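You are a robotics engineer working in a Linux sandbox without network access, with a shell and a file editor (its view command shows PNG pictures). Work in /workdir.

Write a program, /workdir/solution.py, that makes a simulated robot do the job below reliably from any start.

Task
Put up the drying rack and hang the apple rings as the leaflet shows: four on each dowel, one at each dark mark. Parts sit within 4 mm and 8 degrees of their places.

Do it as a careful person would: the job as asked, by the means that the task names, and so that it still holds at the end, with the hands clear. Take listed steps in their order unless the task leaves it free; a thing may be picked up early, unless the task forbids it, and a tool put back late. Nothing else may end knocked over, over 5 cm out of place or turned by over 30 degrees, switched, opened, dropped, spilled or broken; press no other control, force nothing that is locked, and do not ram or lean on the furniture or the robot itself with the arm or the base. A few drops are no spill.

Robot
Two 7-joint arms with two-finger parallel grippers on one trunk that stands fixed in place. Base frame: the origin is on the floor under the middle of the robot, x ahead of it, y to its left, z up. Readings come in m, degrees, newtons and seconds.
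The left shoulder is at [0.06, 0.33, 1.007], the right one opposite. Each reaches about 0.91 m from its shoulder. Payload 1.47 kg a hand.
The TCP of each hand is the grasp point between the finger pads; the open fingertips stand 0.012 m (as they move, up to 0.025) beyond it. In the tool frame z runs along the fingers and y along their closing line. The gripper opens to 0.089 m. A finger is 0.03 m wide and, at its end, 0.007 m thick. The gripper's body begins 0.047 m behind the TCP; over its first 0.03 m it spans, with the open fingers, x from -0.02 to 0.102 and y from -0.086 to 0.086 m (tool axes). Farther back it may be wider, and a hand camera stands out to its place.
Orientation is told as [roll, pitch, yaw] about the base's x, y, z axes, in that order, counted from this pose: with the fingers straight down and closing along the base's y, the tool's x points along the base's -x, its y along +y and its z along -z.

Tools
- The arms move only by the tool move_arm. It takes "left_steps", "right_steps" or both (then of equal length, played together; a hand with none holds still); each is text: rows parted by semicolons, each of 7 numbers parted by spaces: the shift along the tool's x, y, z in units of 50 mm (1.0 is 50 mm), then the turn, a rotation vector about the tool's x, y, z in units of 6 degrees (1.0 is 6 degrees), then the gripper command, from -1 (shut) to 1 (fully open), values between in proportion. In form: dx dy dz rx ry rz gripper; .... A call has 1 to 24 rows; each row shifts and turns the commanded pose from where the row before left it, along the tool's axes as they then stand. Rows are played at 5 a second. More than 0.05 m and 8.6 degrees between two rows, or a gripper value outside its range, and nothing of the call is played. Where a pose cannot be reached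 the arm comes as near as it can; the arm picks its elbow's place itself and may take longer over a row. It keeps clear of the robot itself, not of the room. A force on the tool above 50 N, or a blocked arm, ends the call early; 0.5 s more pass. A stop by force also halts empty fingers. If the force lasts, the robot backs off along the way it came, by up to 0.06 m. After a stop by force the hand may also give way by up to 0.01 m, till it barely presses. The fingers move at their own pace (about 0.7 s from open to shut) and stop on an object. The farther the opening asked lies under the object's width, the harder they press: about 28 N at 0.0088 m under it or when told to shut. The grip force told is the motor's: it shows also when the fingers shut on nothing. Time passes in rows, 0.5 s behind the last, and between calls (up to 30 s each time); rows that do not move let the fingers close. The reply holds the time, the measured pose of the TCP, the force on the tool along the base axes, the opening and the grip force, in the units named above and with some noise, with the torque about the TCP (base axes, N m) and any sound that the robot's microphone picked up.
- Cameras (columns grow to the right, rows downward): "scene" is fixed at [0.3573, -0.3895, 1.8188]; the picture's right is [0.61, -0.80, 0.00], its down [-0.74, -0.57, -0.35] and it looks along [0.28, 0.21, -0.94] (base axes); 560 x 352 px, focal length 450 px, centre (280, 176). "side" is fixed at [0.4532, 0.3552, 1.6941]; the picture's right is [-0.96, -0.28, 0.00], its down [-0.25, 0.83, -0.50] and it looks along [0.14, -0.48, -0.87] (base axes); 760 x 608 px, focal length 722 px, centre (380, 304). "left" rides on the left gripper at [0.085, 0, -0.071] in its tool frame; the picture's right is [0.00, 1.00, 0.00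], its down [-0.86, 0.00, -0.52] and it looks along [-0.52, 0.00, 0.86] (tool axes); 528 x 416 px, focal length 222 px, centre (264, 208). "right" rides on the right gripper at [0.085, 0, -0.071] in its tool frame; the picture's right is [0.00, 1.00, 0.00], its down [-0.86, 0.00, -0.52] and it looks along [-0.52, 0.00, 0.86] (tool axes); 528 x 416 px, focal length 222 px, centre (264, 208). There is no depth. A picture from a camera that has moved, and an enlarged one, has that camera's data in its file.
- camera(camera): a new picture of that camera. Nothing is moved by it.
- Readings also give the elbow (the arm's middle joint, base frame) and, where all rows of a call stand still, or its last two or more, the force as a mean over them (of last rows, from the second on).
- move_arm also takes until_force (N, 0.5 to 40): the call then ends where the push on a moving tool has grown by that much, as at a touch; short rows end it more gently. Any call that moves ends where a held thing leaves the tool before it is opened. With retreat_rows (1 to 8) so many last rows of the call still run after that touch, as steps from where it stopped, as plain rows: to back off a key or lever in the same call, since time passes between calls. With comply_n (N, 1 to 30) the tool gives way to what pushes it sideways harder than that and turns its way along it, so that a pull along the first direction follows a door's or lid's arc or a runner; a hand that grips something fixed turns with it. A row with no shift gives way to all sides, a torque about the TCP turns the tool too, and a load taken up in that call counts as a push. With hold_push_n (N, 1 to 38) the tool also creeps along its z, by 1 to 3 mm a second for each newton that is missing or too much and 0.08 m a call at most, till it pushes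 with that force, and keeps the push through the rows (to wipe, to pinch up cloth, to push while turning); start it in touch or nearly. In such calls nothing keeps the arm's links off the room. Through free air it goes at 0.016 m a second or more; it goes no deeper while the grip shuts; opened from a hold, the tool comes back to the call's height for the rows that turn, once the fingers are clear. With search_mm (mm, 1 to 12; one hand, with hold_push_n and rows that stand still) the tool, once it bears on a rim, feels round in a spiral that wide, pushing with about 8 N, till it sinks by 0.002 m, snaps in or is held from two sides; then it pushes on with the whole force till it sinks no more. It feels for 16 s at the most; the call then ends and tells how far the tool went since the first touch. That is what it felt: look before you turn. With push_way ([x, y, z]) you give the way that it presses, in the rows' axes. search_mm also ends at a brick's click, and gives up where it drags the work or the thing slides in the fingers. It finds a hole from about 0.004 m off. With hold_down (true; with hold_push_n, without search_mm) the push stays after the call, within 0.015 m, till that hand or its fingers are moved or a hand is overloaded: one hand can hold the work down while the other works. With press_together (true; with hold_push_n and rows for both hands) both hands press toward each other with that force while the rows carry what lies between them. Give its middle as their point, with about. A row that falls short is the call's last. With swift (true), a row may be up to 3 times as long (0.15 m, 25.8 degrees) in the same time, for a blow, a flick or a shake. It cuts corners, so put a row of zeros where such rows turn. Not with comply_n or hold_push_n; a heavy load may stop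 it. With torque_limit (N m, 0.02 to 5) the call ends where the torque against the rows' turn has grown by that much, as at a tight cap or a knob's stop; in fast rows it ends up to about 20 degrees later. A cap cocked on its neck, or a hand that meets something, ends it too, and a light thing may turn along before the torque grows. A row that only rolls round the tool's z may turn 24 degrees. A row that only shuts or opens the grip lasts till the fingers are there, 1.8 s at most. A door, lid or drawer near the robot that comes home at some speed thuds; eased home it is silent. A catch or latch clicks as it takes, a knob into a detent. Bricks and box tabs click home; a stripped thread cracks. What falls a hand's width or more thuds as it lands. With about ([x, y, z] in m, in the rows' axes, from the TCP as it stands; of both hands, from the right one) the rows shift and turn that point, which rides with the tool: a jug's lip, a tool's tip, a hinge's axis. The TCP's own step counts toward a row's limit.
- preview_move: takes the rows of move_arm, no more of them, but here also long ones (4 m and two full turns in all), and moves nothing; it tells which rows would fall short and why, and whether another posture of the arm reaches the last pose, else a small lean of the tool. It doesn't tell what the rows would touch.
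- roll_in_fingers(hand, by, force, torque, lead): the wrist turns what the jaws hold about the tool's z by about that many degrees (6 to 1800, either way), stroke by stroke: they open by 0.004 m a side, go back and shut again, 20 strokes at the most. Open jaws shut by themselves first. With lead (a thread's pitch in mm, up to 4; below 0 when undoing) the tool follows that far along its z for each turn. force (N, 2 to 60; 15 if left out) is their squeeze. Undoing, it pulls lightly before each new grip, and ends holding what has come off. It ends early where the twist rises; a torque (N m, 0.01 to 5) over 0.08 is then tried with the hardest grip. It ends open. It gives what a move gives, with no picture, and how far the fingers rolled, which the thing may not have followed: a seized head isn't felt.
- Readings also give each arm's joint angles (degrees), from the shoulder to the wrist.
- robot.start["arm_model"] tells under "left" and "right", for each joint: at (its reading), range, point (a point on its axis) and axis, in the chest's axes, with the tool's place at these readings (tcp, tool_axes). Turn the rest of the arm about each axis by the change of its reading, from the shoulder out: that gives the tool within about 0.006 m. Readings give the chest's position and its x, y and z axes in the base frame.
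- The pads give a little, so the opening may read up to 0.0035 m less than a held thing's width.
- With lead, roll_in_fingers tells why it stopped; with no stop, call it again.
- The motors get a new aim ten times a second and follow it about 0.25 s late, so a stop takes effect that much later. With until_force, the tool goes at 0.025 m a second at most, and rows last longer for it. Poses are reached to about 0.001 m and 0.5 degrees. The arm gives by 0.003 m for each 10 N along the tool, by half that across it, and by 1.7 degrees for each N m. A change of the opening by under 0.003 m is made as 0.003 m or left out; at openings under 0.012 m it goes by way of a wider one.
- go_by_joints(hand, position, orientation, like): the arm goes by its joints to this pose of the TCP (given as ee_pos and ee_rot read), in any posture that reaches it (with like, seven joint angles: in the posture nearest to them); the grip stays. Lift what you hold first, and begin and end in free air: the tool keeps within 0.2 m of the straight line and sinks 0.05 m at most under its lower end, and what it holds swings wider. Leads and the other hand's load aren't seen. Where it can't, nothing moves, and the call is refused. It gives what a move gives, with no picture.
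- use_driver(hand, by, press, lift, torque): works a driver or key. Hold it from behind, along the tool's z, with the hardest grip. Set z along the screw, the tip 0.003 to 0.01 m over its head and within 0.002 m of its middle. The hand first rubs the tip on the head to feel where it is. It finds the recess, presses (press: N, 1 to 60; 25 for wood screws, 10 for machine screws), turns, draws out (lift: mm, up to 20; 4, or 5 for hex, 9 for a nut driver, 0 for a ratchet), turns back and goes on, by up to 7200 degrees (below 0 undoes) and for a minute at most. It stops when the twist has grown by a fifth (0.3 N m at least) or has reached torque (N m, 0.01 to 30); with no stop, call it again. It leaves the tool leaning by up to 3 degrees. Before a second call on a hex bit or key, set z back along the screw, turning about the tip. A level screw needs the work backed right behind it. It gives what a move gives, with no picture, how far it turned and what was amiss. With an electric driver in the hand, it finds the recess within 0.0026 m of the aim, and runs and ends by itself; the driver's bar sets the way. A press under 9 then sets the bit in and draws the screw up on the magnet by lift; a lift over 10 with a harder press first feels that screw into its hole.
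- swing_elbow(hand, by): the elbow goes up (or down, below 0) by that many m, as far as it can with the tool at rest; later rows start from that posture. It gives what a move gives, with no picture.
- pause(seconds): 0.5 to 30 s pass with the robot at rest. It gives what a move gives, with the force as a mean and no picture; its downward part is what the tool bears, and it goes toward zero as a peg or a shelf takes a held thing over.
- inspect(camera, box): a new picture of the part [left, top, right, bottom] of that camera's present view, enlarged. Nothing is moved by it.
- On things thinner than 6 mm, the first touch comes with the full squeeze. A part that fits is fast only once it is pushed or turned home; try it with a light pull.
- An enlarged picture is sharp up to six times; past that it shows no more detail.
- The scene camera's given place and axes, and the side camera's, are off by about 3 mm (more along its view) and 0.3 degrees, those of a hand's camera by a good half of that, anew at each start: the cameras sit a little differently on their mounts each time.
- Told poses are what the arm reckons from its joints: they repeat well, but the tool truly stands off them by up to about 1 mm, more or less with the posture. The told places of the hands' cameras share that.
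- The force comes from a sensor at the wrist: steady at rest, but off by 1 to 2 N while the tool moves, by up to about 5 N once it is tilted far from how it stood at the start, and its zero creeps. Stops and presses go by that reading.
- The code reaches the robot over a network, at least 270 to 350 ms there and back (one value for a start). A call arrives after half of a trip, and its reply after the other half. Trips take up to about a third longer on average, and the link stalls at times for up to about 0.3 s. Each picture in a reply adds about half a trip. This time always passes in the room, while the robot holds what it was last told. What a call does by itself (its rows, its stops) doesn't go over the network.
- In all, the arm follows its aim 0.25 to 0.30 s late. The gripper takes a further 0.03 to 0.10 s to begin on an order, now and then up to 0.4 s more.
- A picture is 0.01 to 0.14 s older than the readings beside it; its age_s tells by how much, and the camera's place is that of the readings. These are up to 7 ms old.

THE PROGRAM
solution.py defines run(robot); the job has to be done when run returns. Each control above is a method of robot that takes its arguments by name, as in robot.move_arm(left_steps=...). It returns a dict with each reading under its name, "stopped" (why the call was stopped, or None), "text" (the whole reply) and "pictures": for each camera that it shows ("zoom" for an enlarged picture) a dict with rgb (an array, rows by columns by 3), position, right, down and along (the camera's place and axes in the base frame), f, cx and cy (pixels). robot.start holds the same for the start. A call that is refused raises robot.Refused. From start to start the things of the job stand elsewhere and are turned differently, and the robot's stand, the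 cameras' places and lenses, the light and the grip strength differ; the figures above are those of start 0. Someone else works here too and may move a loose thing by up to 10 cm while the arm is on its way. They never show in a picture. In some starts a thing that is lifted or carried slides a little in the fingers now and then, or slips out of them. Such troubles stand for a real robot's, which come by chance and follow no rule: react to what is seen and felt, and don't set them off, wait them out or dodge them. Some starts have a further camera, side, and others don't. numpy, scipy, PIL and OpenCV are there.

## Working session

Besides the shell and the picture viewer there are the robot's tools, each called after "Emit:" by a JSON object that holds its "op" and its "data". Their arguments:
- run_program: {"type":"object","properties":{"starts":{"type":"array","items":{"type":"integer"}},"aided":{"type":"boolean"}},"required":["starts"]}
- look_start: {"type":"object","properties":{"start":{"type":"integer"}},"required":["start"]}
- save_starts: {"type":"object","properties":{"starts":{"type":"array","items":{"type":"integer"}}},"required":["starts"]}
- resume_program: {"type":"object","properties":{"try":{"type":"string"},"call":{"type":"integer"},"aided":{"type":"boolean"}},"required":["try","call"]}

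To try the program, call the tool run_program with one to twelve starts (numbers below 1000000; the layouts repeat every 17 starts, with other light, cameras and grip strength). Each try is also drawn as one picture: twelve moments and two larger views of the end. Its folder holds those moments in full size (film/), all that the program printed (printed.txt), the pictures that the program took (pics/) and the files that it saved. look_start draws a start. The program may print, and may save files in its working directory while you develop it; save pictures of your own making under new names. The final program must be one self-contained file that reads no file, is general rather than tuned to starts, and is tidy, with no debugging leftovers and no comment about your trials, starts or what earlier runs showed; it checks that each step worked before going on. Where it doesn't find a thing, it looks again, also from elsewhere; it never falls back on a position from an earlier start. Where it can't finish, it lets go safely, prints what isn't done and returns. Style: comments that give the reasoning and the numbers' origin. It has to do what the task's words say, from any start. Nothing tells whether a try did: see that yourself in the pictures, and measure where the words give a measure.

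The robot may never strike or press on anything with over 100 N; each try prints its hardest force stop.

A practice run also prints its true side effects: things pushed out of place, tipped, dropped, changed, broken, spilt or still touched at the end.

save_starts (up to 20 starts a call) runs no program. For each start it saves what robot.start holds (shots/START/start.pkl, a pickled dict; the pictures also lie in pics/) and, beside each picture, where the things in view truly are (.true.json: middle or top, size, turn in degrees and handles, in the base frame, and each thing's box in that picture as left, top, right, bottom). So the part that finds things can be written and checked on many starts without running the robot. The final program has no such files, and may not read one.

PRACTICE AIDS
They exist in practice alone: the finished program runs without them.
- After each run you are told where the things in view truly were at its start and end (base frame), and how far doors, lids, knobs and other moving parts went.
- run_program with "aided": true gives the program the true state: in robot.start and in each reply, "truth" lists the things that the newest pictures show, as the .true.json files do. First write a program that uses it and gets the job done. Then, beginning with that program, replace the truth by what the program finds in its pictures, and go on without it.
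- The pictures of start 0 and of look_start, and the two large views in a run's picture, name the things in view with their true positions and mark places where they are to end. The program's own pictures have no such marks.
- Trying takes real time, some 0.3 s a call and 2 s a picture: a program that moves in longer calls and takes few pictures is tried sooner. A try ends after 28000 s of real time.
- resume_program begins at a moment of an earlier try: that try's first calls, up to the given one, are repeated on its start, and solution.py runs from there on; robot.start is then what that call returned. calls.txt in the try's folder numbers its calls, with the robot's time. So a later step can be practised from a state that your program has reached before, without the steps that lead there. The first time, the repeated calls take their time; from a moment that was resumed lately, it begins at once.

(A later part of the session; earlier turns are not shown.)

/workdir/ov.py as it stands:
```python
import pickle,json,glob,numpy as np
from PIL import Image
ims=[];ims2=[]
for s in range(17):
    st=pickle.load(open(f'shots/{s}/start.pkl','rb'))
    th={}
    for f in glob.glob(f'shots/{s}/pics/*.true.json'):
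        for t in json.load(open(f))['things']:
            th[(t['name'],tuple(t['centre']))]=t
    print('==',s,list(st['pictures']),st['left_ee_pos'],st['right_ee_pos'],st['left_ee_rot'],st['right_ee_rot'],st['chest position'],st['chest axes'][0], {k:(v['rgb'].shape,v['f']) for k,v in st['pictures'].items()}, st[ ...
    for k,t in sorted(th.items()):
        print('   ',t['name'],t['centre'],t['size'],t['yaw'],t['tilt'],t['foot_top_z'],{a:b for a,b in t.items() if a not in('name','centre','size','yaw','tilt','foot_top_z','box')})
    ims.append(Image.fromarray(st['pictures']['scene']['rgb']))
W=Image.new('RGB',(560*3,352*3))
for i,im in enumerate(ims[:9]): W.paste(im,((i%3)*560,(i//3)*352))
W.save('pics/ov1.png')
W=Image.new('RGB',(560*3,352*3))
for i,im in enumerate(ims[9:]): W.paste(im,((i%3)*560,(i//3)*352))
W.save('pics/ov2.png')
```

```bash
cd /workdir; sed -i "s/t\['size'\],t\['yaw'\],t\['tilt'\],t\['foot_top_z'\]/t.get('size'),t.get('yaw'),t.get('tilt'),t.get('foot_top_z')/" ov.py; python3 ov.py > ov.txt; grep == ov.txt | cut -c1-140; grep -E "base|rest" ov.txt; awk '{print $1,$2}' ov.txt | sort | uniq -c | sort -rn | head -8; grep -v -E "apple ring|forked|wooden dowel|drying rack|dowel rest|==" ov.txt; grep None ov.txt
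```

```text
== 0 ['scene', 'right', 'left', 'side'] [0.4611, 0.0456, 1.0075] [0.423, -0.326, 1.047] [0.0, -0.1, 0.0] [0.0, 0.0, 0.0] [0.0002, -0.0001, 1
== 1 ['scene', 'right', 'left', 'side'] [0.4224, 0.1904, 1.0555] [0.4113, -0.2125, 1.0819] [0.0, 0.0, 0.1] [0.0, -0.1, 0.0] [-0.0, -0.0001, 
== 2 ['scene', 'right', 'left', 'side'] [0.426, 0.1805, 1.0259] [0.409, -0.2162, 1.0491] [-0.1, 0.1, 0.1] [0.0, -0.1, 0.0] [0.0, -0.0, 1.006
== 3 ['scene', 'right', 'left', 'side'] [0.454, 0.092, 1.0509] [0.2426, -0.5596, 1.0306] [-0.1, 0.0, 0.2] [0.0, 0.1, 0.1] [-0.0, 0.0001, 1.0
== 4 ['scene', 'right', 'left', 'side'] [0.3775, 0.1048, 1.0699] [0.4194, -0.1964, 1.0665] [0.0, 0.0, 0.0] [0.0, -0.1, -0.1] [0.0, 0.0001, 1
== 5 ['scene', 'right', 'left', 'side'] [0.4374, 0.1509, 1.0618] [0.358, -0.1592, 1.0994] [0.0, 0.0, 0.0] [0.0, 0.0, 0.0] [0.0001, 0.0001, 1
== 6 ['scene', 'right', 'left', 'side'] [0.4593, 0.0585, 0.9905] [0.3687, -0.2795, 1.0969] [0.0, 0.0, 0.0] [0.0, 0.0, 0.0] [-0.0001, 0.0002,
== 7 ['scene', 'right', 'left', 'side'] [0.3771, 0.1059, 1.0954] [0.4659, -0.299, 1.0207] [0.0, 0.0, 0.0] [0.2, 0.0, -0.1] [0.0, -0.0003, 1.
== 8 ['scene', 'right', 'left', 'side'] [0.3761, 0.5762, 1.0878] [0.418, -0.1979, 1.0401] [0.0, 0.0, 0.0] [-0.1, -0.1, 0.0] [-0.0001, -0.000
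== 9 ['scene', 'right', 'left', 'side'] [0.4318, 0.1668, 1.0579] [0.4228, -0.1871, 1.0422] [0.0, 0.0, 0.0] [-0.1, 0.1, 0.1] [0.0001, -0.0001
== 10 ['scene', 'right', 'left', 'side'] [0.4494, 0.1112, 1.033] [0.5122, -0.3101, 0.9905] [0.0, 0.0, 0.0] [-0.1, 0.0, 0.0] [0.0001, -0.0, 1
== 11 ['scene', 'right', 'left', 'side'] [0.4639, 0.6513, 1.0132] [0.5796, -0.3251, 0.9951] [0.0, 0.1, -0.1] [-0.1, -0.1, 0.0] [0.0, -0.0002
== 12 ['scene', 'right', 'left', 'side'] [0.4025, 0.5375, 1.0517] [0.4437, -0.2713, 1.0193] [0.0, 0.0, 0.0] [0.0, 0.0, 0.0] [0.0001, -0.0001
== 13 ['scene', 'right', 'left', 'side'] [0.4508, 0.1042, 1.0278] [0.411, -0.2123, 1.0908] [0.0, 0.0, 0.0] [0.0, 0.0, 0.0] [-0.0, 0.0001, 1.
== 14 ['scene', 'right', 'left', 'side'] [0.3491, 0.6071, 1.0912] [0.4119, -0.2111, 1.0571] [0.0, 0.0, -0.1] [0.0, -0.1, 0.0] [0.0001, 0.000
== 15 ['scene', 'right', 'left', 'side'] [0.449, 0.1115, 1.0484] [0.3852, -0.3141, 1.0636] [0.0, 0.0, 0.0] [0.0, 0.0, 0.0] [-0.0, -0.0001, 1
== 16 ['scene', 'right', 'left', 'side'] [0.4605, 0.0411, 1.0038] [0.4599, -0.3198, 1.0506] [0.0, 0.0, -0.1] [0.0, 0.0, 0.0] [0.0001, 0.0001
    dowel rest [0.586, -0.12, 0.759] [0.162, 0.072, 0.019] -87.0 0 [0.75, 0.769] {}
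    drying rack base [0.724, -0.151, 0.76] [0.26, 0.144, 0.02] -91.0 0 [0.75, 0.77] {}
    dowel rest [0.569, -0.077, 0.759] [0.162, 0.072, 0.019] -97.0 0 [0.75, 0.769] {}
    drying rack base [0.723, -0.055, 0.76] [0.26, 0.144, 0.02] -90.0 0 [0.75, 0.77] {}
    dowel rest [0.577, -0.004, 0.759] [0.162, 0.072, 0.019] -90.0 0 [0.75, 0.769] {}
    drying rack base [0.716, -0.035, 0.76] [0.26, 0.144, 0.02] -91.0 0 [0.75, 0.77] {}
    drying rack base [0.727, -0.106, 0.76] [0.26, 0.144, 0.02] -84.0 0 [0.75, 0.77] {}
    dowel rest [0.571, -0.037, 0.759] [0.162, 0.072, 0.019] -89.0 0 [0.75, 0.769] {}
    drying rack base [0.722, -0.052, 0.76] [0.26, 0.144, 0.02] -88.0 0 [0.75, 0.77] {}
    dowel rest [0.588, -0.088, 0.759] [0.162, 0.072, 0.019] -86.0 0 [0.75, 0.769] {}
    drying rack base [0.737, -0.09, 0.76] [0.26, 0.144, 0.02] -88.0 0 [0.75, 0.77] {}
    dowel rest [0.552, -0.133, 0.759] [0.162, 0.072, 0.019] -90.0 0 [0.75, 0.769] {}
    drying rack base [0.724, -0.144, 0.76] [0.26, 0.144, 0.02] -86.0 0 [0.75, 0.77] {}
    dowel rest [0.577, -0.158, 0.759] [0.162, 0.072, 0.019] -96.0 0 [0.75, 0.769] {}
    drying rack base [0.723, -0.147, 0.76] [0.26, 0.144, 0.02] -88.0 0 [0.75, 0.77] {}
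    dowel rest [0.564, -0.04, 0.759] [0.162, 0.072, 0.019] -101.0 0 [0.75, 0.769] {}
    drying rack base [0.717, -0.043, 0.76] [0.26, 0.144, 0.02] -86.0 0 [0.75, 0.77] {}
    dowel rest [0.572, -0.091, 0.759] [0.162, 0.072, 0.019] -79.0 0 [0.75, 0.769] {}
    drying rack base [0.717, -0.038, 0.76] [0.26, 0.144, 0.02] -88.0 0 [0.75, 0.77] {}
    dowel rest [0.556, -0.144, 0.759] [0.162, 0.072, 0.019] -86.0 0 [0.75, 0.769] {}
    drying rack base [0.723, -0.157, 0.76] [0.26, 0.144, 0.02] -96.0 0 [0.75, 0.77] {}
    drying rack base [0.737, -0.052, 0.76] [0.26, 0.144, 0.02] -86.0 0 [0.75, 0.77] {}
    dowel rest [0.572, -0.139, 0.759] [0.162, 0.072, 0.019] -92.0 0 [0.75, 0.769] {}
    drying rack base [0.725, -0.156, 0.76] [0.26, 0.144, 0.02] -100.0 0 [0.75, 0.77] {}
    dowel rest [0.556, -0.024, 0.759] [0.162, 0.072, 0.019] -91.0 0 [0.75, 0.769] {}
    drying rack base [0.716, -0.06, 0.76] [0.26, 0.144, 0.02] -87.0 0 [0.75, 0.77] {}
    dowel rest [0.582, 0.008, 0.759] [0.162, 0.072, 0.019] -86.0 0 [0.75, 0.769] {}
    drying rack base [0.745, -0.007, 0.76] [0.26, 0.144, 0.02] -89.0 0 [0.75, 0.77] {}
    drying rack base [0.725, -0.144, 0.76] [0.26, 0.144, 0.02] -82.0 0 [0.75, 0.77] {}
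    dowel rest [0.571, -0.171, 0.759] [0.162, 0.072, 0.019] -90.0 0 [0.75, 0.769] {}
    drying rack base [0.718, -0.15, 0.76] [0.26, 0.144, 0.02] -90.0 0 [0.75, 0.77] {}
    136 apple ring
     68 forked post
     34 wooden dowel
     17 drying rack
     14 dowel rest
      2 small blue
      1 door [-0.05,
      1 == 9
    door [-0.05, -0.672, 0.999] None None None None {'handles': [[-0.322, -0.592, 0.978]], 'moves': 'turns', 'axis': [0.0, 0.0, -1.0], 'pivot': [0.342, -0.648, 1.0], 'now': 0.0, 'shut_open': [0.0, 100.0]}
    small blue board [0.717, -0.3, 0.753] [0.175, 0.175, 0.006] -90.0 0 [0.75, 0.756] {}
    small blue board [0.694, 0.121, 0.753] [0.175, 0.175, 0.006] -91.0 0 [0.75, 0.756] {}
    door [-0.05, -0.672, 0.999] None None None None {'handles': [[-0.322, -0.592, 0.978]], 'moves': 'turns', 'axis': [0.0, 0.0, -1.0], 'pivot': [0.342, -0.648, 1.0], 'now': 0.0, 'shut_open': [0.0, 100.0]}
```

View /workdir/pics/ov1.png

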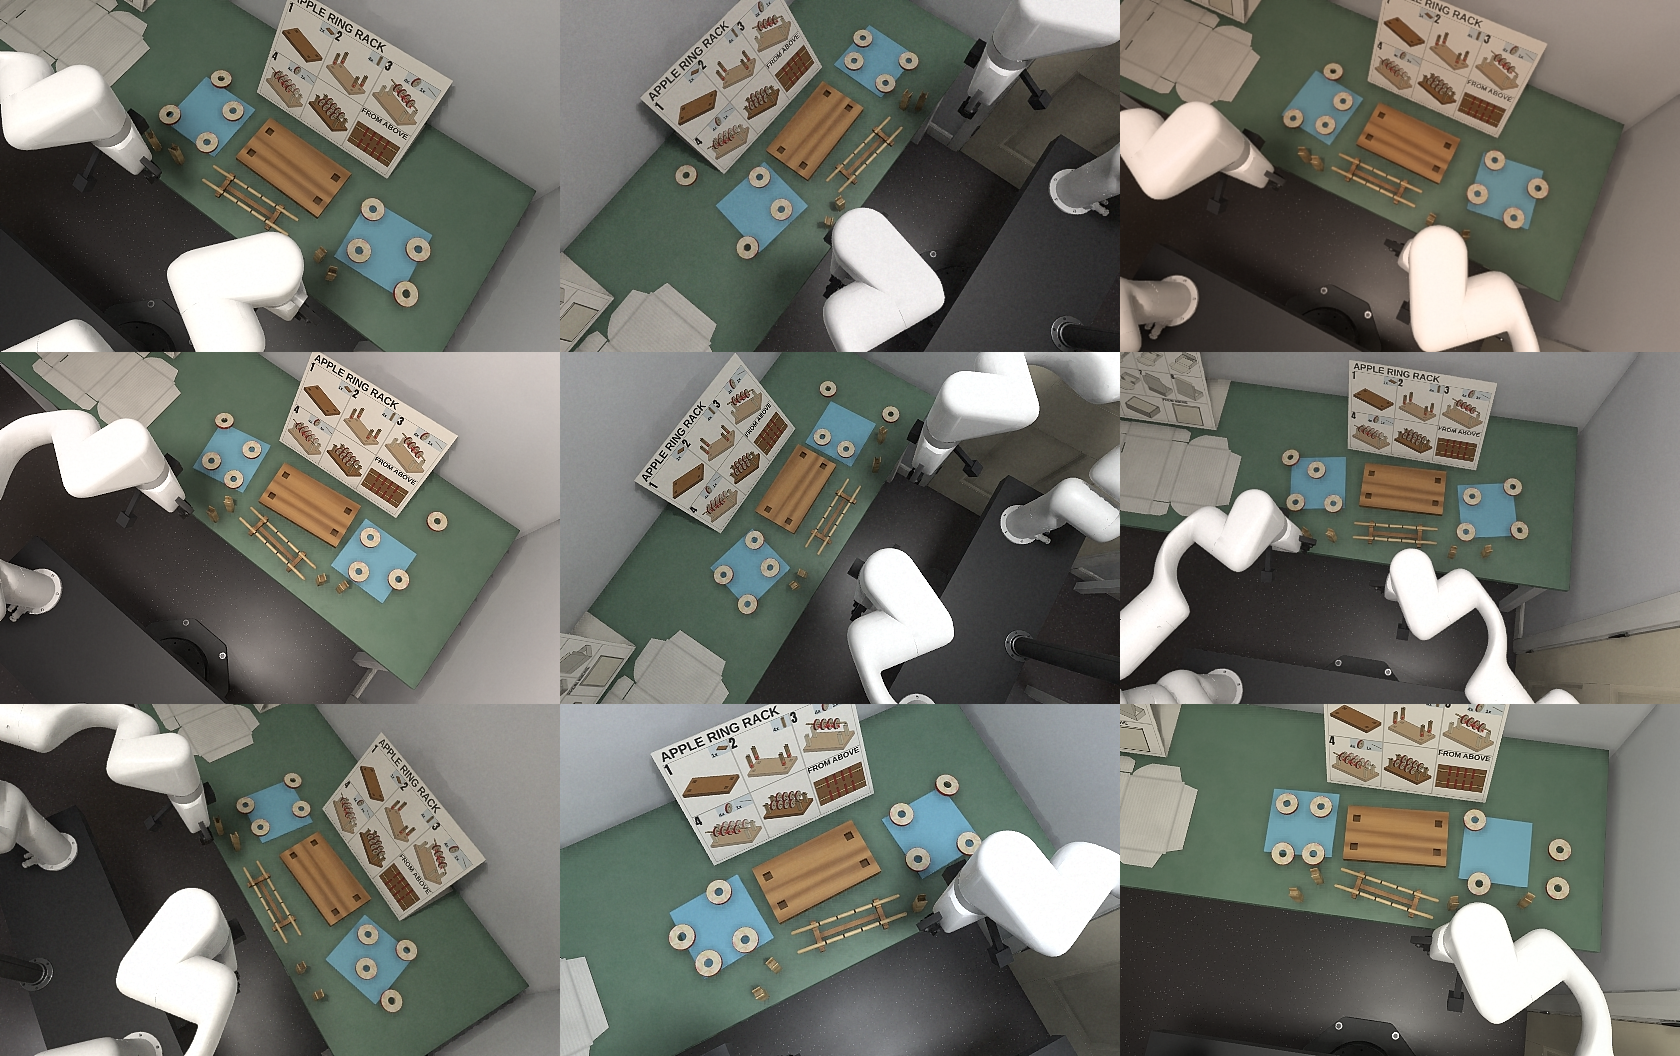

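View /workdir/pics/ov2.png

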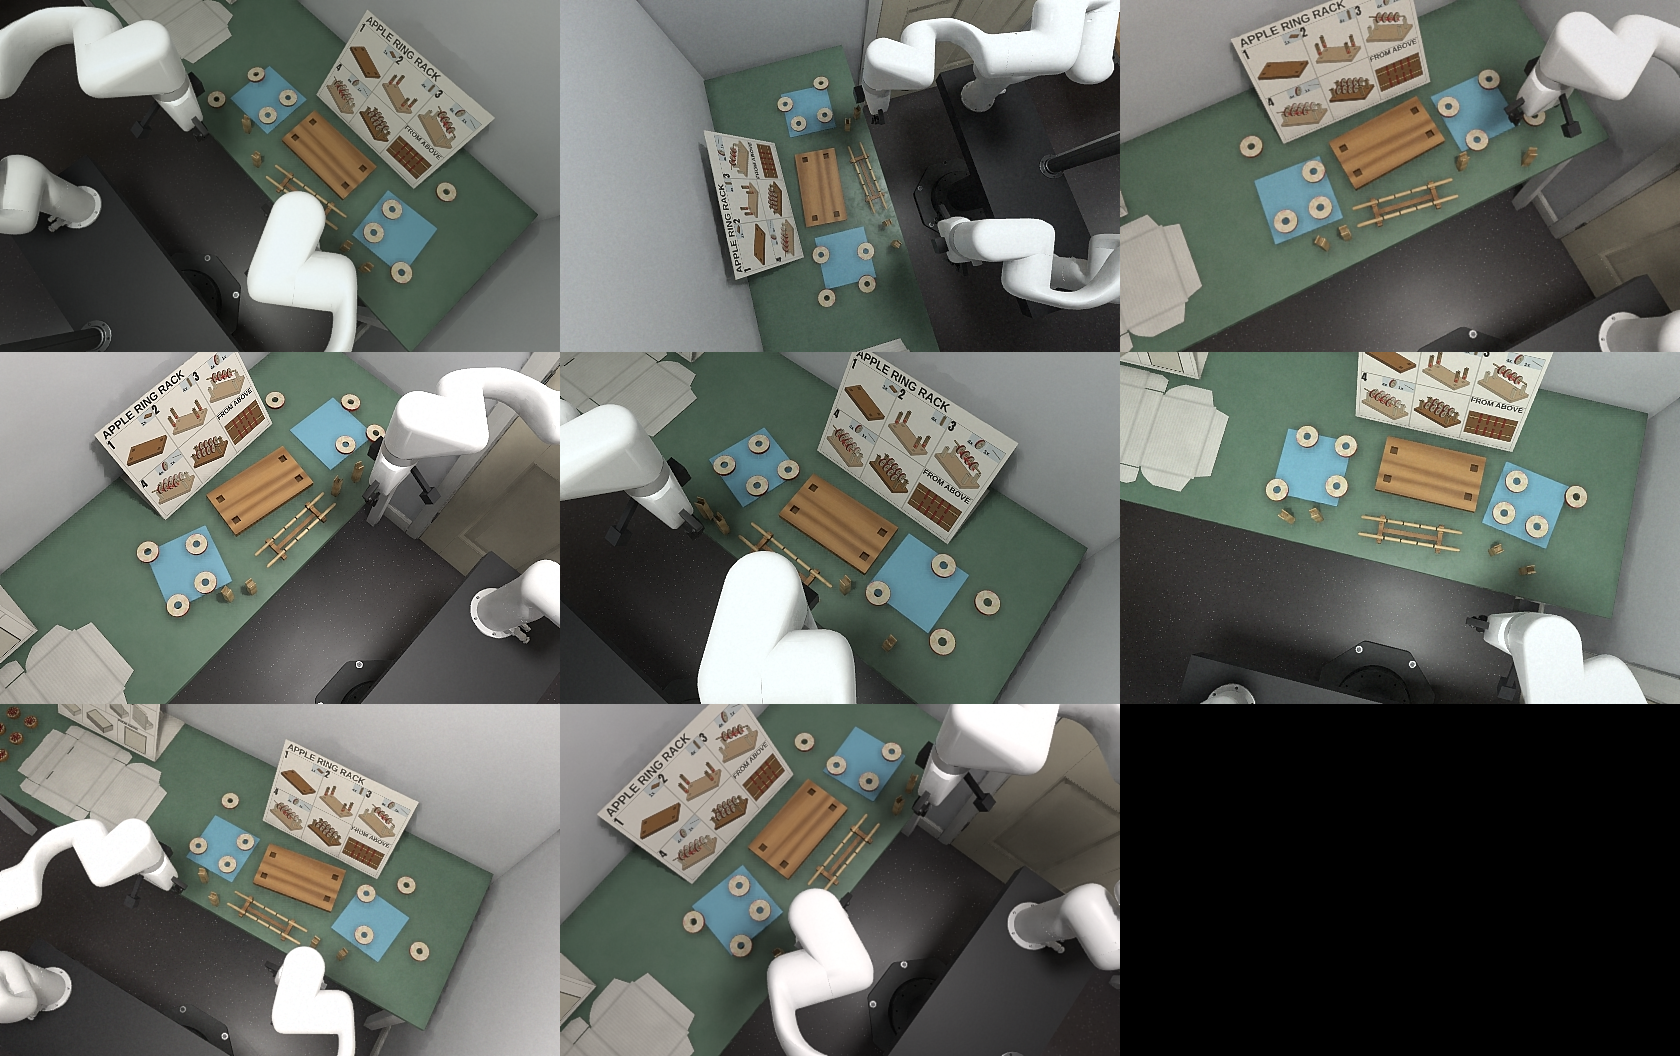

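```bash
cd /workdir; python3 - <<'E'
import pickle,json,glob,numpy as np
for s in range(17):
    th={}
    for f in glob.glob(f'shots/{s}/pics/*.true.json'):
        for t in json.load(open(f))['things']:
            th[(t['name'],tuple(t['centre']))]=t
    T=list(th.values())
    b=[t for t in T if 'base' in t['name']][0]
    print(s,'base',b['centre'][:2],b['yaw'])
    print('   R',[(t['centre'][0],t['centre'][1],t['tilt']) for t in sorted(T,key=lambda t:t['centre'][1]) if 'ring' in t['name']])
    print('   P',[(t['centre'][0],t['centre'][1],t['yaw']) for t in sorted(T,key=lambda t:t['centre'][1]) if 'post' in t['name']], 'D',[(t['centre'][0],t['centre'][1],t['yaw']) for t in T if 'wooden' in t['name']])
E
grep -E "ring|post|wooden" ov.txt | grep -v drying | sed 's/.*\] \[\(0\.[0-9]*, 0\.[0-9]*, 0\.[0-9]*\)\] -\?[0-9].*/\1/' | sort | uniq -c
```

```text
0 base [0.724, -0.151] -91.0
   R [(0.627, -0.545, 10), (0.731, -0.515, 0), (0.644, -0.404, 0), (0.75, -0.375, 0), (0.643, 0.067, 0), (0.756, 0.072, 0), (0.814, 0.162, 8), (0.646, 0.199, 0)]
   P [(0.554, -0.383, -68.0), (0.573, -0.338, -98.0), (0.563, 0.091, -80.0), (0.556, 0.164, -115.0)] D [(0.564, -0.121, -87.0), (0.608, -0.119, -87.0)]
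1 base [0.723, -0.055] -90.0
   R [(0.636, -0.39, 0), (0.788, -0.372, 0), (0.764, -0.294, 0), (0.649, -0.289, 0), (0.76, 0.144, 0), (0.657, 0.178, 0), (0.925, 0.257, 0), (0.665, 0.306, 9)]
   P [(0.531, -0.286, -77.0), (0.566, -0.262, -93.0), (0.538, 0.079, -108.0), (0.531, 0.135, -66.0)] D [(0.548, -0.075, -97.0), (0.592, -0.08, -97.0)]
2 base [0.716, -0.035] -91.0
   R [(0.75, -0.415, 0), (0.645, -0.386, 0), (0.774, -0.278, 0), (0.663, -0.272, 0), (0.748, 0.192, 0), (0.66, 0.203, 0), (0.823, 0.266, 7), (0.638, 0.297, 0)]
   P [(0.536, -0.281, -72.0), (0.536, -0.186, -94.0), (0.542, 0.156, -70.0), (0.548, 0.199, -58.0)] D [(0.555, -0.005, -90.0), (0.599, -0.004, -90.0)]
3 base [0.727, -0.106] -84.0
   R [(0.705, -0.432, 0), (0.916, -0.425, 0), (0.655, -0.334, 0), (0.755, -0.302, 0), (0.65, 0.117, 0), (0.758, 0.136, 0), (0.654, 0.207, 0), (0.781, 0.267, 11)]
   P [(0.584, -0.323, -107.0), (0.564, -0.267, -125.0), (0.575, 0.064, -61.0), (0.523, 0.082, -80.0)] D [(0.556, -0.104, -96.0), (0.6, -0.108, -96.0)]
4 base [0.722, -0.052] -88.0
   R [(0.598, -0.437, 0), (0.827, -0.406, 0), (0.657, -0.249, 0), (0.746, -0.244, 0), (0.738, 0.156, 0), (0.649, 0.201, 0), (0.757, 0.294, 0), (0.645, 0.326, 0)]
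   P [(0.578, -0.337, -108.0), (0.542, -0.241, -60.0), (0.55, 0.164, -82.0), (0.551, 0.205, -111.0)] D [(0.55, -0.037, -89.0), (0.594, -0.036, -89.0)]
5 base [0.737, -0.09] -88.0
   R [(0.656, -0.462, 11), (0.795, -0.43, 0), (0.745, -0.307, 0), (0.626, -0.301, 0), (0.656, 0.118, 0), (0.76, 0.193, 0), (0.643, 0.235, 0), (0.79, 0.284, 10)]
   P [(0.565, -0.365, -69.0), (0.547, -0.265, -97.0), (0.545, 0.098, -102.0), (0.538, 0.174, -115.0)] D [(0.567, -0.09, -86.0), (0.611, -0.086, -86.0)]
6 base [0.724, -0.144] -86.0
   R [(0.696, -0.526, 7), (0.808, -0.437, 0), (0.684, -0.425, 0), (0.74, -0.349, 0), (0.781, 0.087, 0), (0.638, 0.092, 0), (0.635, 0.185, 0), (0.811, 0.194, 10)]
   P [(0.53, -0.422, -96.0), (0.526, -0.342, -92.0), (0.545, 0.069, -92.0), (0.525, 0.143, -99.0)] D [(0.531, -0.133, -90.0), (0.575, -0.133, -90.0)]
7 base [0.723, -0.147] -88.0
   R [(0.78, -0.528, 9), (0.624, -0.496, 0), (0.76, -0.39, 0), (0.643, -0.37, 0), (0.648, 0.063, 0), (0.775, 0.073, 0), (0.637, 0.154, 0), (0.716, 0.185, 0)]
   P [(0.536, -0.436, -103.0), (0.545, -0.313, -107.0), (0.562, 0.027, -72.0), (0.521, 0.075, -85.0)] D [(0.556, -0.156, -96.0), (0.6, -0.161, -96.0)]
8 base [0.717, -0.043] -86.0
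   R [(0.639, -0.461, 0), (0.74, -0.46, 0), (0.622, -0.265, 10), (0.788, -0.237, 0), (0.64, 0.158, 0), (0.769, 0.162, 0), (0.63, 0.235, 11), (0.764, 0.251, 0)]
   P [(0.586, -0.376, -113.0), (0.555, -0.203, -75.0), (0.576, 0.131, -69.0), (0.523, 0.173, -82.0)] D [(0.543, -0.036, -101.0), (0.586, -0.044, -101.0)]
9 base [0.717, -0.038] -88.0
   R [(0.624, -0.422, 0), (0.893, -0.354, 0), (0.646, -0.295, 0), (0.734, -0.284, 0), (0.664, 0.181, 0), (0.753, 0.185, 0), (0.733, 0.317, 12), (0.581, 0.335, 0)]
   P [(0.553, -0.345, -82.0), (0.553, -0.27, -76.0), (0.536, 0.081, -77.0), (0.586, 0.186, -68.0)] D [(0.551, -0.095, -79.0), (0.594, -0.087, -79.0)]
10 base [0.723, -0.157] -96.0
   R [(0.617, -0.537, 10), (0.767, -0.492, 0), (0.638, -0.41, 0), (0.739, -0.405, 0), (0.784, 0.068, 0), (0.635, 0.099, 0), (0.661, 0.201, 9), (0.803, 0.207, 6)]
   P [(0.526, -0.375, -75.0), (0.572, -0.34, -106.0), (0.542, 0.028, -82.0), (0.534, 0.102, -56.0)] D [(0.534, -0.146, -86.0), (0.578, -0.142, -86.0)]
11 base [0.737, -0.052] -86.0
   R [(0.634, -0.431, 0), (0.777, -0.375, 0), (0.639, -0.261, 0), (0.754, -0.24, 0), (0.747, 0.147, 0), (0.654, 0.169, 0), (0.66, 0.258, 0), (0.883, 0.264, 0)]
   P [(0.533, -0.343, -121.0), (0.595, -0.19, -91.0), (0.56, 0.14, -93.0), (0.562, 0.198, -51.0)] D [(0.55, -0.019, -99.0), (0.594, -0.026, -99.0)]
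12 base [0.725, -0.156] -100.0
   R [(0.735, -0.547, 7), (0.612, -0.516, 9), (0.649, -0.426, 0), (0.905, -0.399, 0), (0.733, 0.073, 0), (0.64, 0.127, 0), (0.809, 0.177, 0), (0.646, 0.215, 0)]
   P [(0.559, -0.367, -109.0), (0.571, -0.296, -80.0), (0.54, 0.058, -95.0), (0.568, 0.111, -82.0)] D [(0.55, -0.138, -92.0), (0.594, -0.139, -92.0)]
13 base [0.716, -0.06] -87.0
   R [(0.773, -0.454, 0), (0.634, -0.422, 0), (0.783, -0.326, 0), (0.633, -0.244, 0), (0.753, 0.134, 0), (0.668, 0.166, 0), (0.764, 0.247, 0), (0.66, 0.274, 0)]
   P [(0.55, -0.332, -97.0), (0.592, -0.179, -100.0), (0.529, 0.147, -96.0), (0.532, 0.208, -71.0)] D [(0.535, -0.024, -91.0), (0.579, -0.025, -91.0)]
14 base [0.745, -0.007] -89.0
   R [(0.775, -0.381, 7), (0.676, -0.299, 0), (0.778, -0.225, 0), (0.69, -0.211, 0), (0.657, 0.219, 0), (0.765, 0.223, 0), (0.766, 0.327, 0), (0.612, 0.364, 0)]
   P [(0.558, -0.289, -68.0), (0.588, -0.205, -53.0), (0.567, 0.242, -53.0), (0.546, 0.312, -109.0)] D [(0.561, 0.006, -86.0), (0.604, 0.009, -86.0)]
15 base [0.725, -0.144] -82.0
   R [(0.696, -0.571, 0), (0.869, -0.449, 0), (0.658, -0.404, 0), (0.78, -0.351, 0), (0.745, 0.067, 0), (0.649, 0.077, 0), (0.852, 0.191, 0), (0.658, 0.192, 0)]
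   P [(0.563, -0.372, -113.0), (0.555, -0.287, -99.0), (0.523, 0.043, -83.0), (0.571, 0.112, -69.0)] D [(0.537, -0.121, -90.0), (0.581, -0.121, -90.0)]
16 base [0.718, -0.15] -90.0
   R [(0.656, -0.5, 0), (0.651, -0.384, 0), (0.878, -0.369, 0), (0.755, -0.366, 0), (0.738, 0.074, 0), (0.651, 0.09, 0), (0.628, 0.191, 0), (0.768, 0.222, 7)]
   P [(0.547, -0.439, -76.0), (0.536, -0.363, -105.0), (0.526, 0.052, -110.0), (0.534, 0.143, -107.0)] D [(0.549, -0.171, -90.0), (0.593, -0.171, -90.0)]
     68 0.018, 0.018, 0.087
    136 0.058, 0.058, 0.009
     34 0.256, 0.008, 0.008
```

Emit:
{"op": "look_start", "data": {"start": 3}}

```text
time: 0.0
left_ee_pos: [0.454, 0.092, 1.0509]
left_ee_rot: [-0.1, 0.0, 0.2]
left_ft_force: [0.0, 0.0, 0.0]
left_torque: [0.0, 0.0, 0.0]
left_finger_gap: 0.0888
left_grasp_force: 0.0
left_joint angles: [28.8, -3.8, 2.3, 107.4, 0.3, 76.3, -148.8]
left_elbow: [0.0879, 0.3119, 1.303]
right_ee_pos: [0.2426, -0.5596, 1.0306]
right_ee_rot: [0.0, 0.1, 0.1]
right_ft_force: [0.0, 0.0, 0.0]
right_torque: [0.0, 0.0, 0.0]
right_finger_gap: 0.0888
right_grasp_force: 0.1
right_joint angles: [-54.4, -36.8, 2.2, 138.9, 1.3, 78.0, 127.0]
right_elbow: [-0.0161, -0.2199, 1.273]
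chest position: [-0.0, 0.0001, 1.0069]
chest axes: [[1.0, 0.0, 0.0], [0.0, 1.0, 0.0], [0.0, 0.0, 1.0]]
pictures: runs/003_start3/pics/000_scene.png, runs/003_start3/pics/000_right.png, runs/003_start3/pics/000_left.png, runs/003_start3/pics/000_side.png
```

View /workdir/runs/003_start3/pics/000_side.png

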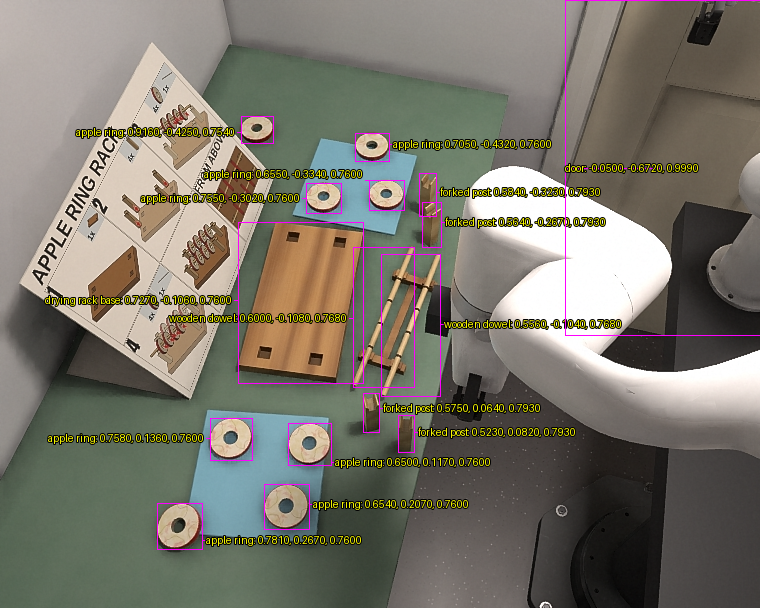

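View /workdir/shots/3/pics/000_left.png

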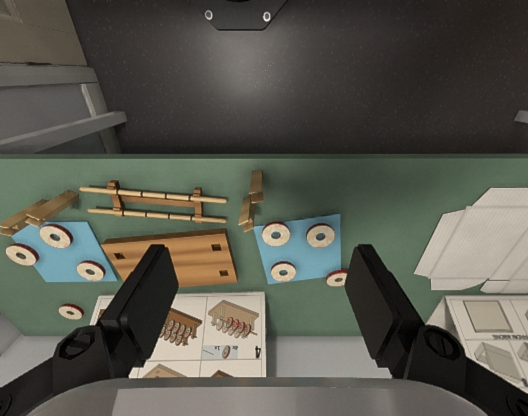

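```bash
cd /workdir; cat > tools.py <<'E'
import json,numpy as np,cv2
from PIL import Image
def loadpic(p):
    d=json.load(open(p.replace('.png','.json')))
    d={k:(np.array(v) if isinstance(v,list) else v) for k,v in d.items()}
    d['rgb']=np.array(Image.open(p).convert('RGB'))
    return d
def proj(c,P):
    d=np.asarray(P,float)-c['position']
    z=d@c['along']
    return np.stack([c['cx']+c['f']*(d@c['right'])/z,c['cy']+c['f']*(d@c['down'])/z],-1)
def unproj(c,uv,z):
    uv=np.asarray(uv,float)
    r=((uv[...,:1]-c['cx'])/c['f'])*c['right']+((uv[...,1:]-c['cy'])/c['f'])*c['down']+c['along']
    t=(z-c['position'][2])/r[...,2:]
    return c['position']+t*r
def ortho(c,ctr,yaw,w,h,res,z):
    a=np.radians(yaw);ex=np.array([np.cos(a),np.sin(a),0]);ey=np.array([np.sin(a),-np.cos(a),0])
    u=(np.arange(int(w/res))+.5)*res-w/2;v=(np.arange(int(h/res))+.5)*res-h/2
    P=np.array([ctr[0],ctr[1],z])+u[None,:,None]*ex+v[:,None,None]*ey
    uv=proj(c,P).astype(np.float32)-.5
    return cv2.remap(c['rgb'],uv[...,0],uv[...,1],cv2.INTER_CUBIC)
def sheet(ims,cols,path,scale=1):
    ims=[Image.open(i).convert('RGB') if isinstance(i,str) else Image.fromarray(i) for i in ims]
    w=max(i.width for i in ims);h=max(i.height for i in ims)
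    W=Image.new('RGB',(w*cols,h*((len(ims)+cols-1)//cols)))
    for k,i in enumerate(ims): W.paste(i,((k%cols)*w,(k//cols)*h))
    if scale!=1: W=W.resize((int(W.width*scale),int(W.height*scale)),Image.LANCZOS)
    W.save(path)
E
python3 - <<'E'
from tools import *
d='runs/002_start0/pics/'
c=loadpic(d+'010_zoom.png')
o=lambda p:np.array(p)-[760,608]
cor=unproj(c,o([[1101,631],[1374,701],[1196,1164],[892,1076]]),0.77)
print(cor, np.linalg.norm(cor-np.roll(cor,1,0),axis=1))
ctr=cor.mean(0);ex=cor[0]+cor[1]-cor[2]-cor[3];ex/=np.linalg.norm(ex);ey=np.cross([0,0,1],ex)
for s in ([[1135,666],[1171,675],[1158,706],[1122,696]],[[1280,704],[1317,713],[1306,744],[1269,735]],[[972,1025],[1011,1036],[996,1072],[957,1061]],[[1130,1070],[1170,1081],[1158,1118],[1117,1107]]):
    p=unproj(c,o(s),0.77)-ctr
    print(np.round(np.c_[p@ex,p@ey]*1000,1).tolist())
c=loadpic(d+'008_zoom.png')
o=lambda p:np.array(p)-[760,0]
for s in ([[1153,38],[1121,155],[1098,236],[1075,319],[1050,408],[1013,551]],[[1246,57],[1218,174],[1197,256],[1176,341],[1153,429],[1117,574]]):
    p=unproj(c,o(s),0.768);print(np.round(np.linalg.norm(p-(p[0]+p[-1])/2,axis=1)*1000,1))
c=loadpic(d+'009_zoom.png')
o=lambda p:np.array(p)-[0,608]
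p=unproj(c,o([[549,783],[594,781],[640,781],[686,781]]),0.765);print(np.linalg.norm(p[0]-p[3]),np.linalg.norm(p[1]-p[2]))
c=loadpic(d+'000_side.png')
print('leaflet foot',unproj(c,[[171,392],[277,170],[51,357]],0.75))
print('table',unproj(c,[[241,27],[517,88],[367,600]],0.75))
E
```

```text
[[ 0.79432938 -0.27920686  0.77      ]
 [ 0.65136067 -0.27689164  0.77      ]
 [ 0.65462314 -0.01786939  0.77      ]
 [ 0.79853522 -0.01997576  0.77      ]] [0.25926521 0.14298745 0.25904279 0.14392749]
[[114.5, 47.7], [114.6, 28.8], [95.2, 28.5], [95.6, 47.4]]
[[114.1, -28.1], [114.3, -47.1], [95.4, -47.7], [95.0, -28.9]]
[[-95.2, 47.8], [-95.1, 28.8], [-113.9, 28.4], [-114.0, 47.2]]
[[-95.2, -28.3], [-95.0, -47.3], [-113.7, -48.4], [-114.1, -29.3]]
[128.4  64.3  21.9  19.9  62.9 128.4]
[128.2  64.8  22.3  20.   62.2 128.2]
0.05750695742710012 0.019326331108348395
leaflet foot [[ 0.84775269  0.05909726  0.75      ]
 [ 0.84606022 -0.36127087  0.75      ]
 [ 1.03708871  0.05826701  0.75      ]]
table [[ 1.03746794 -0.67508042  0.75      ]
 [ 0.49532758 -0.66499464  0.75      ]
 [ 0.50316981  0.24224054  0.75      ]]
```

```bash
cd /workdir; cat > solution.py <<'E'
import numpy as np,time
from scipy.spatial.transform import Rotation as Rot
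def run(robot):
    def show(r):
        print(r['text'], '\nPICS',list(r['pictures']) if 'pictures' in r else None, r['stopped'],'\n')
    t=time.time()
    r=robot.move_arm(left_steps='0 0 -0.5 0 0 0 1; 0 0 -0.5 0 0 0 1');show(r);print(time.time()-t, type(r), type(r['pictures']));t=time.time()
    r=robot.preview_move(left_steps='-8 0 0 0 0 0 1');show(r);print(time.time()-t);t=time.time()
    r=robot.go_by_joints(hand='left',position=[0.55,0.15,0.95],orientation=[0,30,180]);show(r);print(time.time()-t);t=time.time()
    r=robot.go_by_joints(hand='right',position=[0.55,-0.25,0.95],orientation=[0,30,180]);show(r);print(time.time()-t);t=time.time()
    r=robot.camera(camera='left');show(r);print(time.time()-t);t=time.time()
    r=robot.camera(camera='right');
    r=robot.camera(camera='side');
    r=robot.camera(camera='scene');
    r=robot.move_arm(left_steps='0 0 0 0 0 0 -1');show(r);print(time.time()-t);t=time.time()
    r=robot.inspect(camera='left',box=[176,200,352,340]);show(r)
    for g in (-0.8,-0.5,0,0.3,0.6):
        r=robot.move_arm(left_steps='0 0 0 0 0 0 %f'%g);print(g,r['left_finger_gap'],r['time'])
E
```

```text
(no output)
```

Emit:
{"op": "run_program", "data": {"starts": [0], "aided": true}}

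```text
start 0: the program ran to its end; ended at 19 s after 15 calls; force stops 0; side effects: none; picture: runs/004_start0/film.png
truly, at the start (base frame, m): drying rack base middle [0.724, -0.151, 0.76], turned -91.0 degrees; forked post middle [0.556, 0.164, 0.793], turned -115.0 degrees; forked post middle [0.563, 0.091, 0.793], turned -80.0 degrees; forked post middle [0.573, -0.338, 0.793], turned -98.0 degrees; forked post middle [0.554, -0.383, 0.793], turned -68.0 degrees; wooden dowel middle [0.564, -0.121, 0.768], turned -87.0 degrees; apple ring middle [0.646, 0.199, 0.76], turned -86.0 degrees; apple ring middle [0.643, 0.067, 0.76], turned -61.0 degrees; apple ring middle [0.814, 0.162, 0.758], turned -103.0 degrees; apple ring middle [0.756, 0.072, 0.76], turned -90.0 degrees; wooden dowel middle [0.608, -0.119, 0.768], turned -87.0 degrees; apple ring middle [0.644, -0.404, 0.76], turned -86.0 degrees; apple ring middle [0.627, -0.545, 0.759], turned 53.0 degrees; apple ring middle [0.75, -0.375, 0.76], turned 108.0 degrees; apple ring middle [0.731, -0.515, 0.76], turned 143.0 degrees; dowel rest middle [0.586, -0.12, 0.759], turned -87.0 degrees
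truly, at the end (base frame, m): drying rack base middle [0.724, -0.151, 0.76], turned -91.0 degrees; forked post middle [0.556, 0.164, 0.793], turned -115.0 degrees; forked post middle [0.563, 0.091, 0.793], turned -80.0 degrees; forked post middle [0.573, -0.338, 0.793], turned -98.0 degrees; forked post middle [0.554, -0.383, 0.793], turned -68.0 degrees; wooden dowel middle [0.564, -0.121, 0.768], turned -87.0 degrees; apple ring middle [0.646, 0.199, 0.76], turned -86.0 degrees; apple ring middle [0.643, 0.067, 0.76], turned -61.0 degrees; apple ring middle [0.814, 0.162, 0.758], turned -103.0 degrees; apple ring middle [0.756, 0.072, 0.76], turned -90.0 degrees; wooden dowel middle [0.608, -0.119, 0.768], turned -87.0 degrees; apple ring middle [0.644, -0.404, 0.76], turned -86.0 degrees; apple ring middle [0.627, -0.545, 0.759], turned 53.0 degrees; apple ring middle [0.75, -0.375, 0.76], turned 108.0 degrees; apple ring middle [0.731, -0.515, 0.76], turned 143.0 degrees; dowel rest middle [0.586, -0.12, 0.759], turned -87.0 degrees
398926
time: 5.1
left_ee_pos: [0.5503, 0.1501, 0.9498]
left_ee_rot: [0.3, 29.9, -179.9]
left_ft_force: [0.0, -0.1, 0.1]
left_torque: [0.01, 0.02, 0.03]
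left_finger_gap: 0.0888
left_grasp_force: 0.1
left_joint angles: [-64.6, -38.9, 83.9, 131.8, 52.3, 32.6, -12.6]
left_elbow: [0.03, 0.145, 1.2391]
right_ee_pos: [0.423, -0.326, 1.047]
right_ee_rot: [0.0, 0.0, 0.0]
right_ft_force: [0.1, 0.2, 0.1]
right_torque: [-0.03, 0.01, 0.0]
right_finger_gap: 0.0888
right_grasp_force: 0.0
right_joint angles: [-64.7, -39.3, 48.3, 124.3, 28.3, 84.9, 153.5]
right_elbow: [0.0281, -0.1702, 1.256]
chest position: [0.0002, -0.0001, 1.007]
chest axes: [[1.0, 0.0, 0.0], [0.0, 1.0, 0.0], [0.0, 0.0, 1.0]] 
PICS [] None 

1.9836342334747314
time: 8.6
left_ee_pos: [0.5501, 0.1498, 0.9502]
left_ee_rot: [0.2, 30.0, 180.0]
left_ft_force: [0.0, 0.0, 0.2]
left_torque: [0.0, 0.02, 0.03]
left_finger_gap: 0.0888
left_grasp_force: 0.1
left_joint angles: [-64.5, -38.9, 83.8, 131.8, 52.2, 32.6, -12.7]
left_elbow: [0.0301, 0.146, 1.239]
right_ee_pos: [0.5499, -0.2502, 0.9493]
right_ee_rot: [0.1, 30.1, -179.9]
right_ft_force: [-0.1, -0.9, -1.0]
right_torque: [0.13, -0.09, 0.08]
right_finger_gap: 0.0888
right_grasp_force: 0.0
right_joint angles: [31.8, -9.5, -22.8, 141.3, -24.8, 19.2, 29.8]
right_elbow: [0.07, -0.3481, 1.3042]
chest position: [0.0002, -0.0001, 1.007]
chest axes: [[1.0, 0.0, 0.0], [0.0, 1.0, 0.0], [0.0, 0.0, 1.0]] 
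PICS [] None 

2.1373441219329834
taken 
PICS ['left'] None 

0.6189510822296143
time: 12.3
left_ee_pos: [0.5501, 0.1497, 0.9502]
left_ee_rot: [0.2, 30.0, 180.0]
left_ft_force: [0.1, -0.1, 0.2]
left_mean force: [0.09, 0.01, 0.2]
left_torque: [0.01, 0.04, 0.04]
left_finger_gap: 0.0
left_grasp_force: 23.1
left_joint angles: [-64.5, -38.9, 83.8, 131.8, 52.2, 32.6, -12.7]
left_elbow: [0.0301, 0.146, 1.239]
right_ee_pos: [0.55, -0.2504, 0.9496]
right_ee_rot: [0.0, 30.1, 179.9]
right_ft_force: [-0.2, -1.1, -0.9]
right_mean force: [-0.21, -1.02, -0.88]
right_torque: [0.14, -0.1, 0.08]
right_finger_gap: 0.0888
right_grasp_force: 0.1
right_joint angles: [31.7, -9.6, -22.7, 141.3, -24.7, 19.2, 29.8]
right_elbow: [0.07, -0.3481, 1.3042]
left joints allow a turn about the tool's z of: [210.0, -200.0]
chest position: [0.0002, -0.0001, 1.007]
chest axes: [[1.0, 0.0, 0.0], [0.0, 1.0, 0.0], [0.0, 0.0, 1.0]] 
PICS [] None 

2.9847826957702637
2.97 times; it has an f, cx and cy of its own 
PICS ['zoom'] None 

-0.8 0.0099 14.1
-0.5 0.0219 15.3
0 0.0447 16.6
0.3 0.0579 17.9
0.6 0.0708 19.1
```

```bash
cd /workdir; head -c 2200 runs/004_start0/printed.txt; ls runs/004_start0/pics | grep png; cat runs/004_start0/calls.txt | cut -c1-200; python3 -c "
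from tools import *
import glob
f=sorted(glob.glob('runs/004_start0/pics/*.png'))[4:]
print(f)
sheet(f,3,'pics/a.png',0.8)"
```

```text
time: 1.1
left_ee_pos: [0.4599, 0.0458, 1.058]
left_ee_rot: [0.0, -0.1, 0.0]
left_ft_force: [0.2, -0.1, -0.1]
left_torque: [0.01, 0.03, 0.0]
left_finger_gap: 0.0888
left_grasp_force: 0.1
left_joint angles: [25.5, 2.1, 10.2, 99.6, -0.4, 78.2, -144.3]
left_elbow: [0.1122, 0.2951, 1.298]
right_ee_pos: [0.423, -0.326, 1.047]
right_ee_rot: [0.0, 0.0, 0.0]
right_ft_force: [0.0, 0.0, 0.0]
right_torque: [0.0, 0.01, 0.0]
right_finger_gap: 0.0888
right_grasp_force: 0.1
right_joint angles: [-64.7, -39.3, 48.3, 124.3, 28.3, 84.9, 153.5]
right_elbow: [0.0281, -0.1702, 1.256]
left joints allow a turn about the tool's z of: [30.0, -320.0]
chest position: [0.0002, -0.0001, 1.007]
chest axes: [[1.0, 0.0, 0.0], [0.0, 1.0, 0.0], [0.0, 0.0, 1.0]] 
PICS [] None 

0.6675198078155518 <class 'dict'> <class 'dict'>
left hand would fall short: row 1 (row 1: the arm is stretched; short by 0.213 m and 0.0 degrees; no clear posture reaches the last pose from here) 
PICS [] None 

0.39931607246398926
time: 5.1
left_ee_pos: [0.5503, 0.1501, 0.9498]
left_ee_rot: [0.3, 29.9, -179.9]
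left_ft_force: [0.0, -0.1, 0.1]
left_torque: [0.01, 0.02, 0.03]
left_finger_gap: 0.0888
left_grasp_force: 0.1
left_joint angles: [-64.6, -38.9, 83.9, 131.8, 52.3, 32.6, -12.6]
left_elbow: [0.03, 0.145, 1.2391]
right_ee_pos: [0.423, -0.326, 1.047]
right_ee_rot: [0.0, 0.0, 0.0]
right_ft_force: [0.1, 0.2, 0.1]
right_torque: [-0.03, 0.01, 0.0]
right_finger_gap: 0.0888
right_grasp_force: 0.0
right_joint angles: [-64.7, -39.3, 48.3, 124.3, 28.3, 84.9, 153.5]
right_elbow: [0.0281, -0.1702, 1.256]
chest position: [0.0002, -0.0001, 1.007]
chest axes: [[1.0, 0.0, 0.0], [0.0, 1.0, 0.0], [0.0, 0.0, 1.0]] 
PICS [] None 

1.9836342334747314
time: 8.6
left_ee_pos: [0.5501, 0.1498, 0.9502]
left_ee_rot: [0.2, 30.0, 180.0]
left_ft_force: [0.0, 0.0, 0.2]
left_torque: [0.0, 0.02, 0.03]
left_finger_gap: 0.0888
left_grasp_force: 0.1
left_joint angles: [-64.5, -38.9, 83.8, 131.8, 52.2, 32.6, -12.7]
left_elbow: [0.0301, 0.146, 1.239]
right_ee_pos: [0.5499, -0.2502, 0.9493]
right_ee_rot: [0.1, 30.1, -179.9]
right_ft_force: [-0.1, -0.9, -1.0]
right_torque: [0.13, -0.09, 0.08]
right_finger_gap: 0.0888
right_grasp_force: 0.0
right_joint angles000_left.png
000_right.png
000_scene.png
000_side.png
006_left.png
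007_right.png
008_side.png
009_scene.png
011_zoom.png
1 1.1 s move_arm
2 1.5 s preview_move
3 5.1 s go_by_joints
4 8.6 s go_by_joints
5 8.9 s camera
6 9.4 s camera
7 9.9 s camera
8 10.4 s camera
9 12.3 s move_arm
10 12.6 s inspect
11 14.1 s move_arm
12 15.3 s move_arm
13 16.6 s move_arm
14 17.9 s move_arm
15 19.1 s move_arm
['runs/004_start0/pics/006_left.png', 'runs/004_start0/pics/007_right.png', 'runs/004_start0/pics/008_side.png', 'runs/004_start0/pics/009_scene.png', 'runs/004_start0/pics/011_zoom.png']
```

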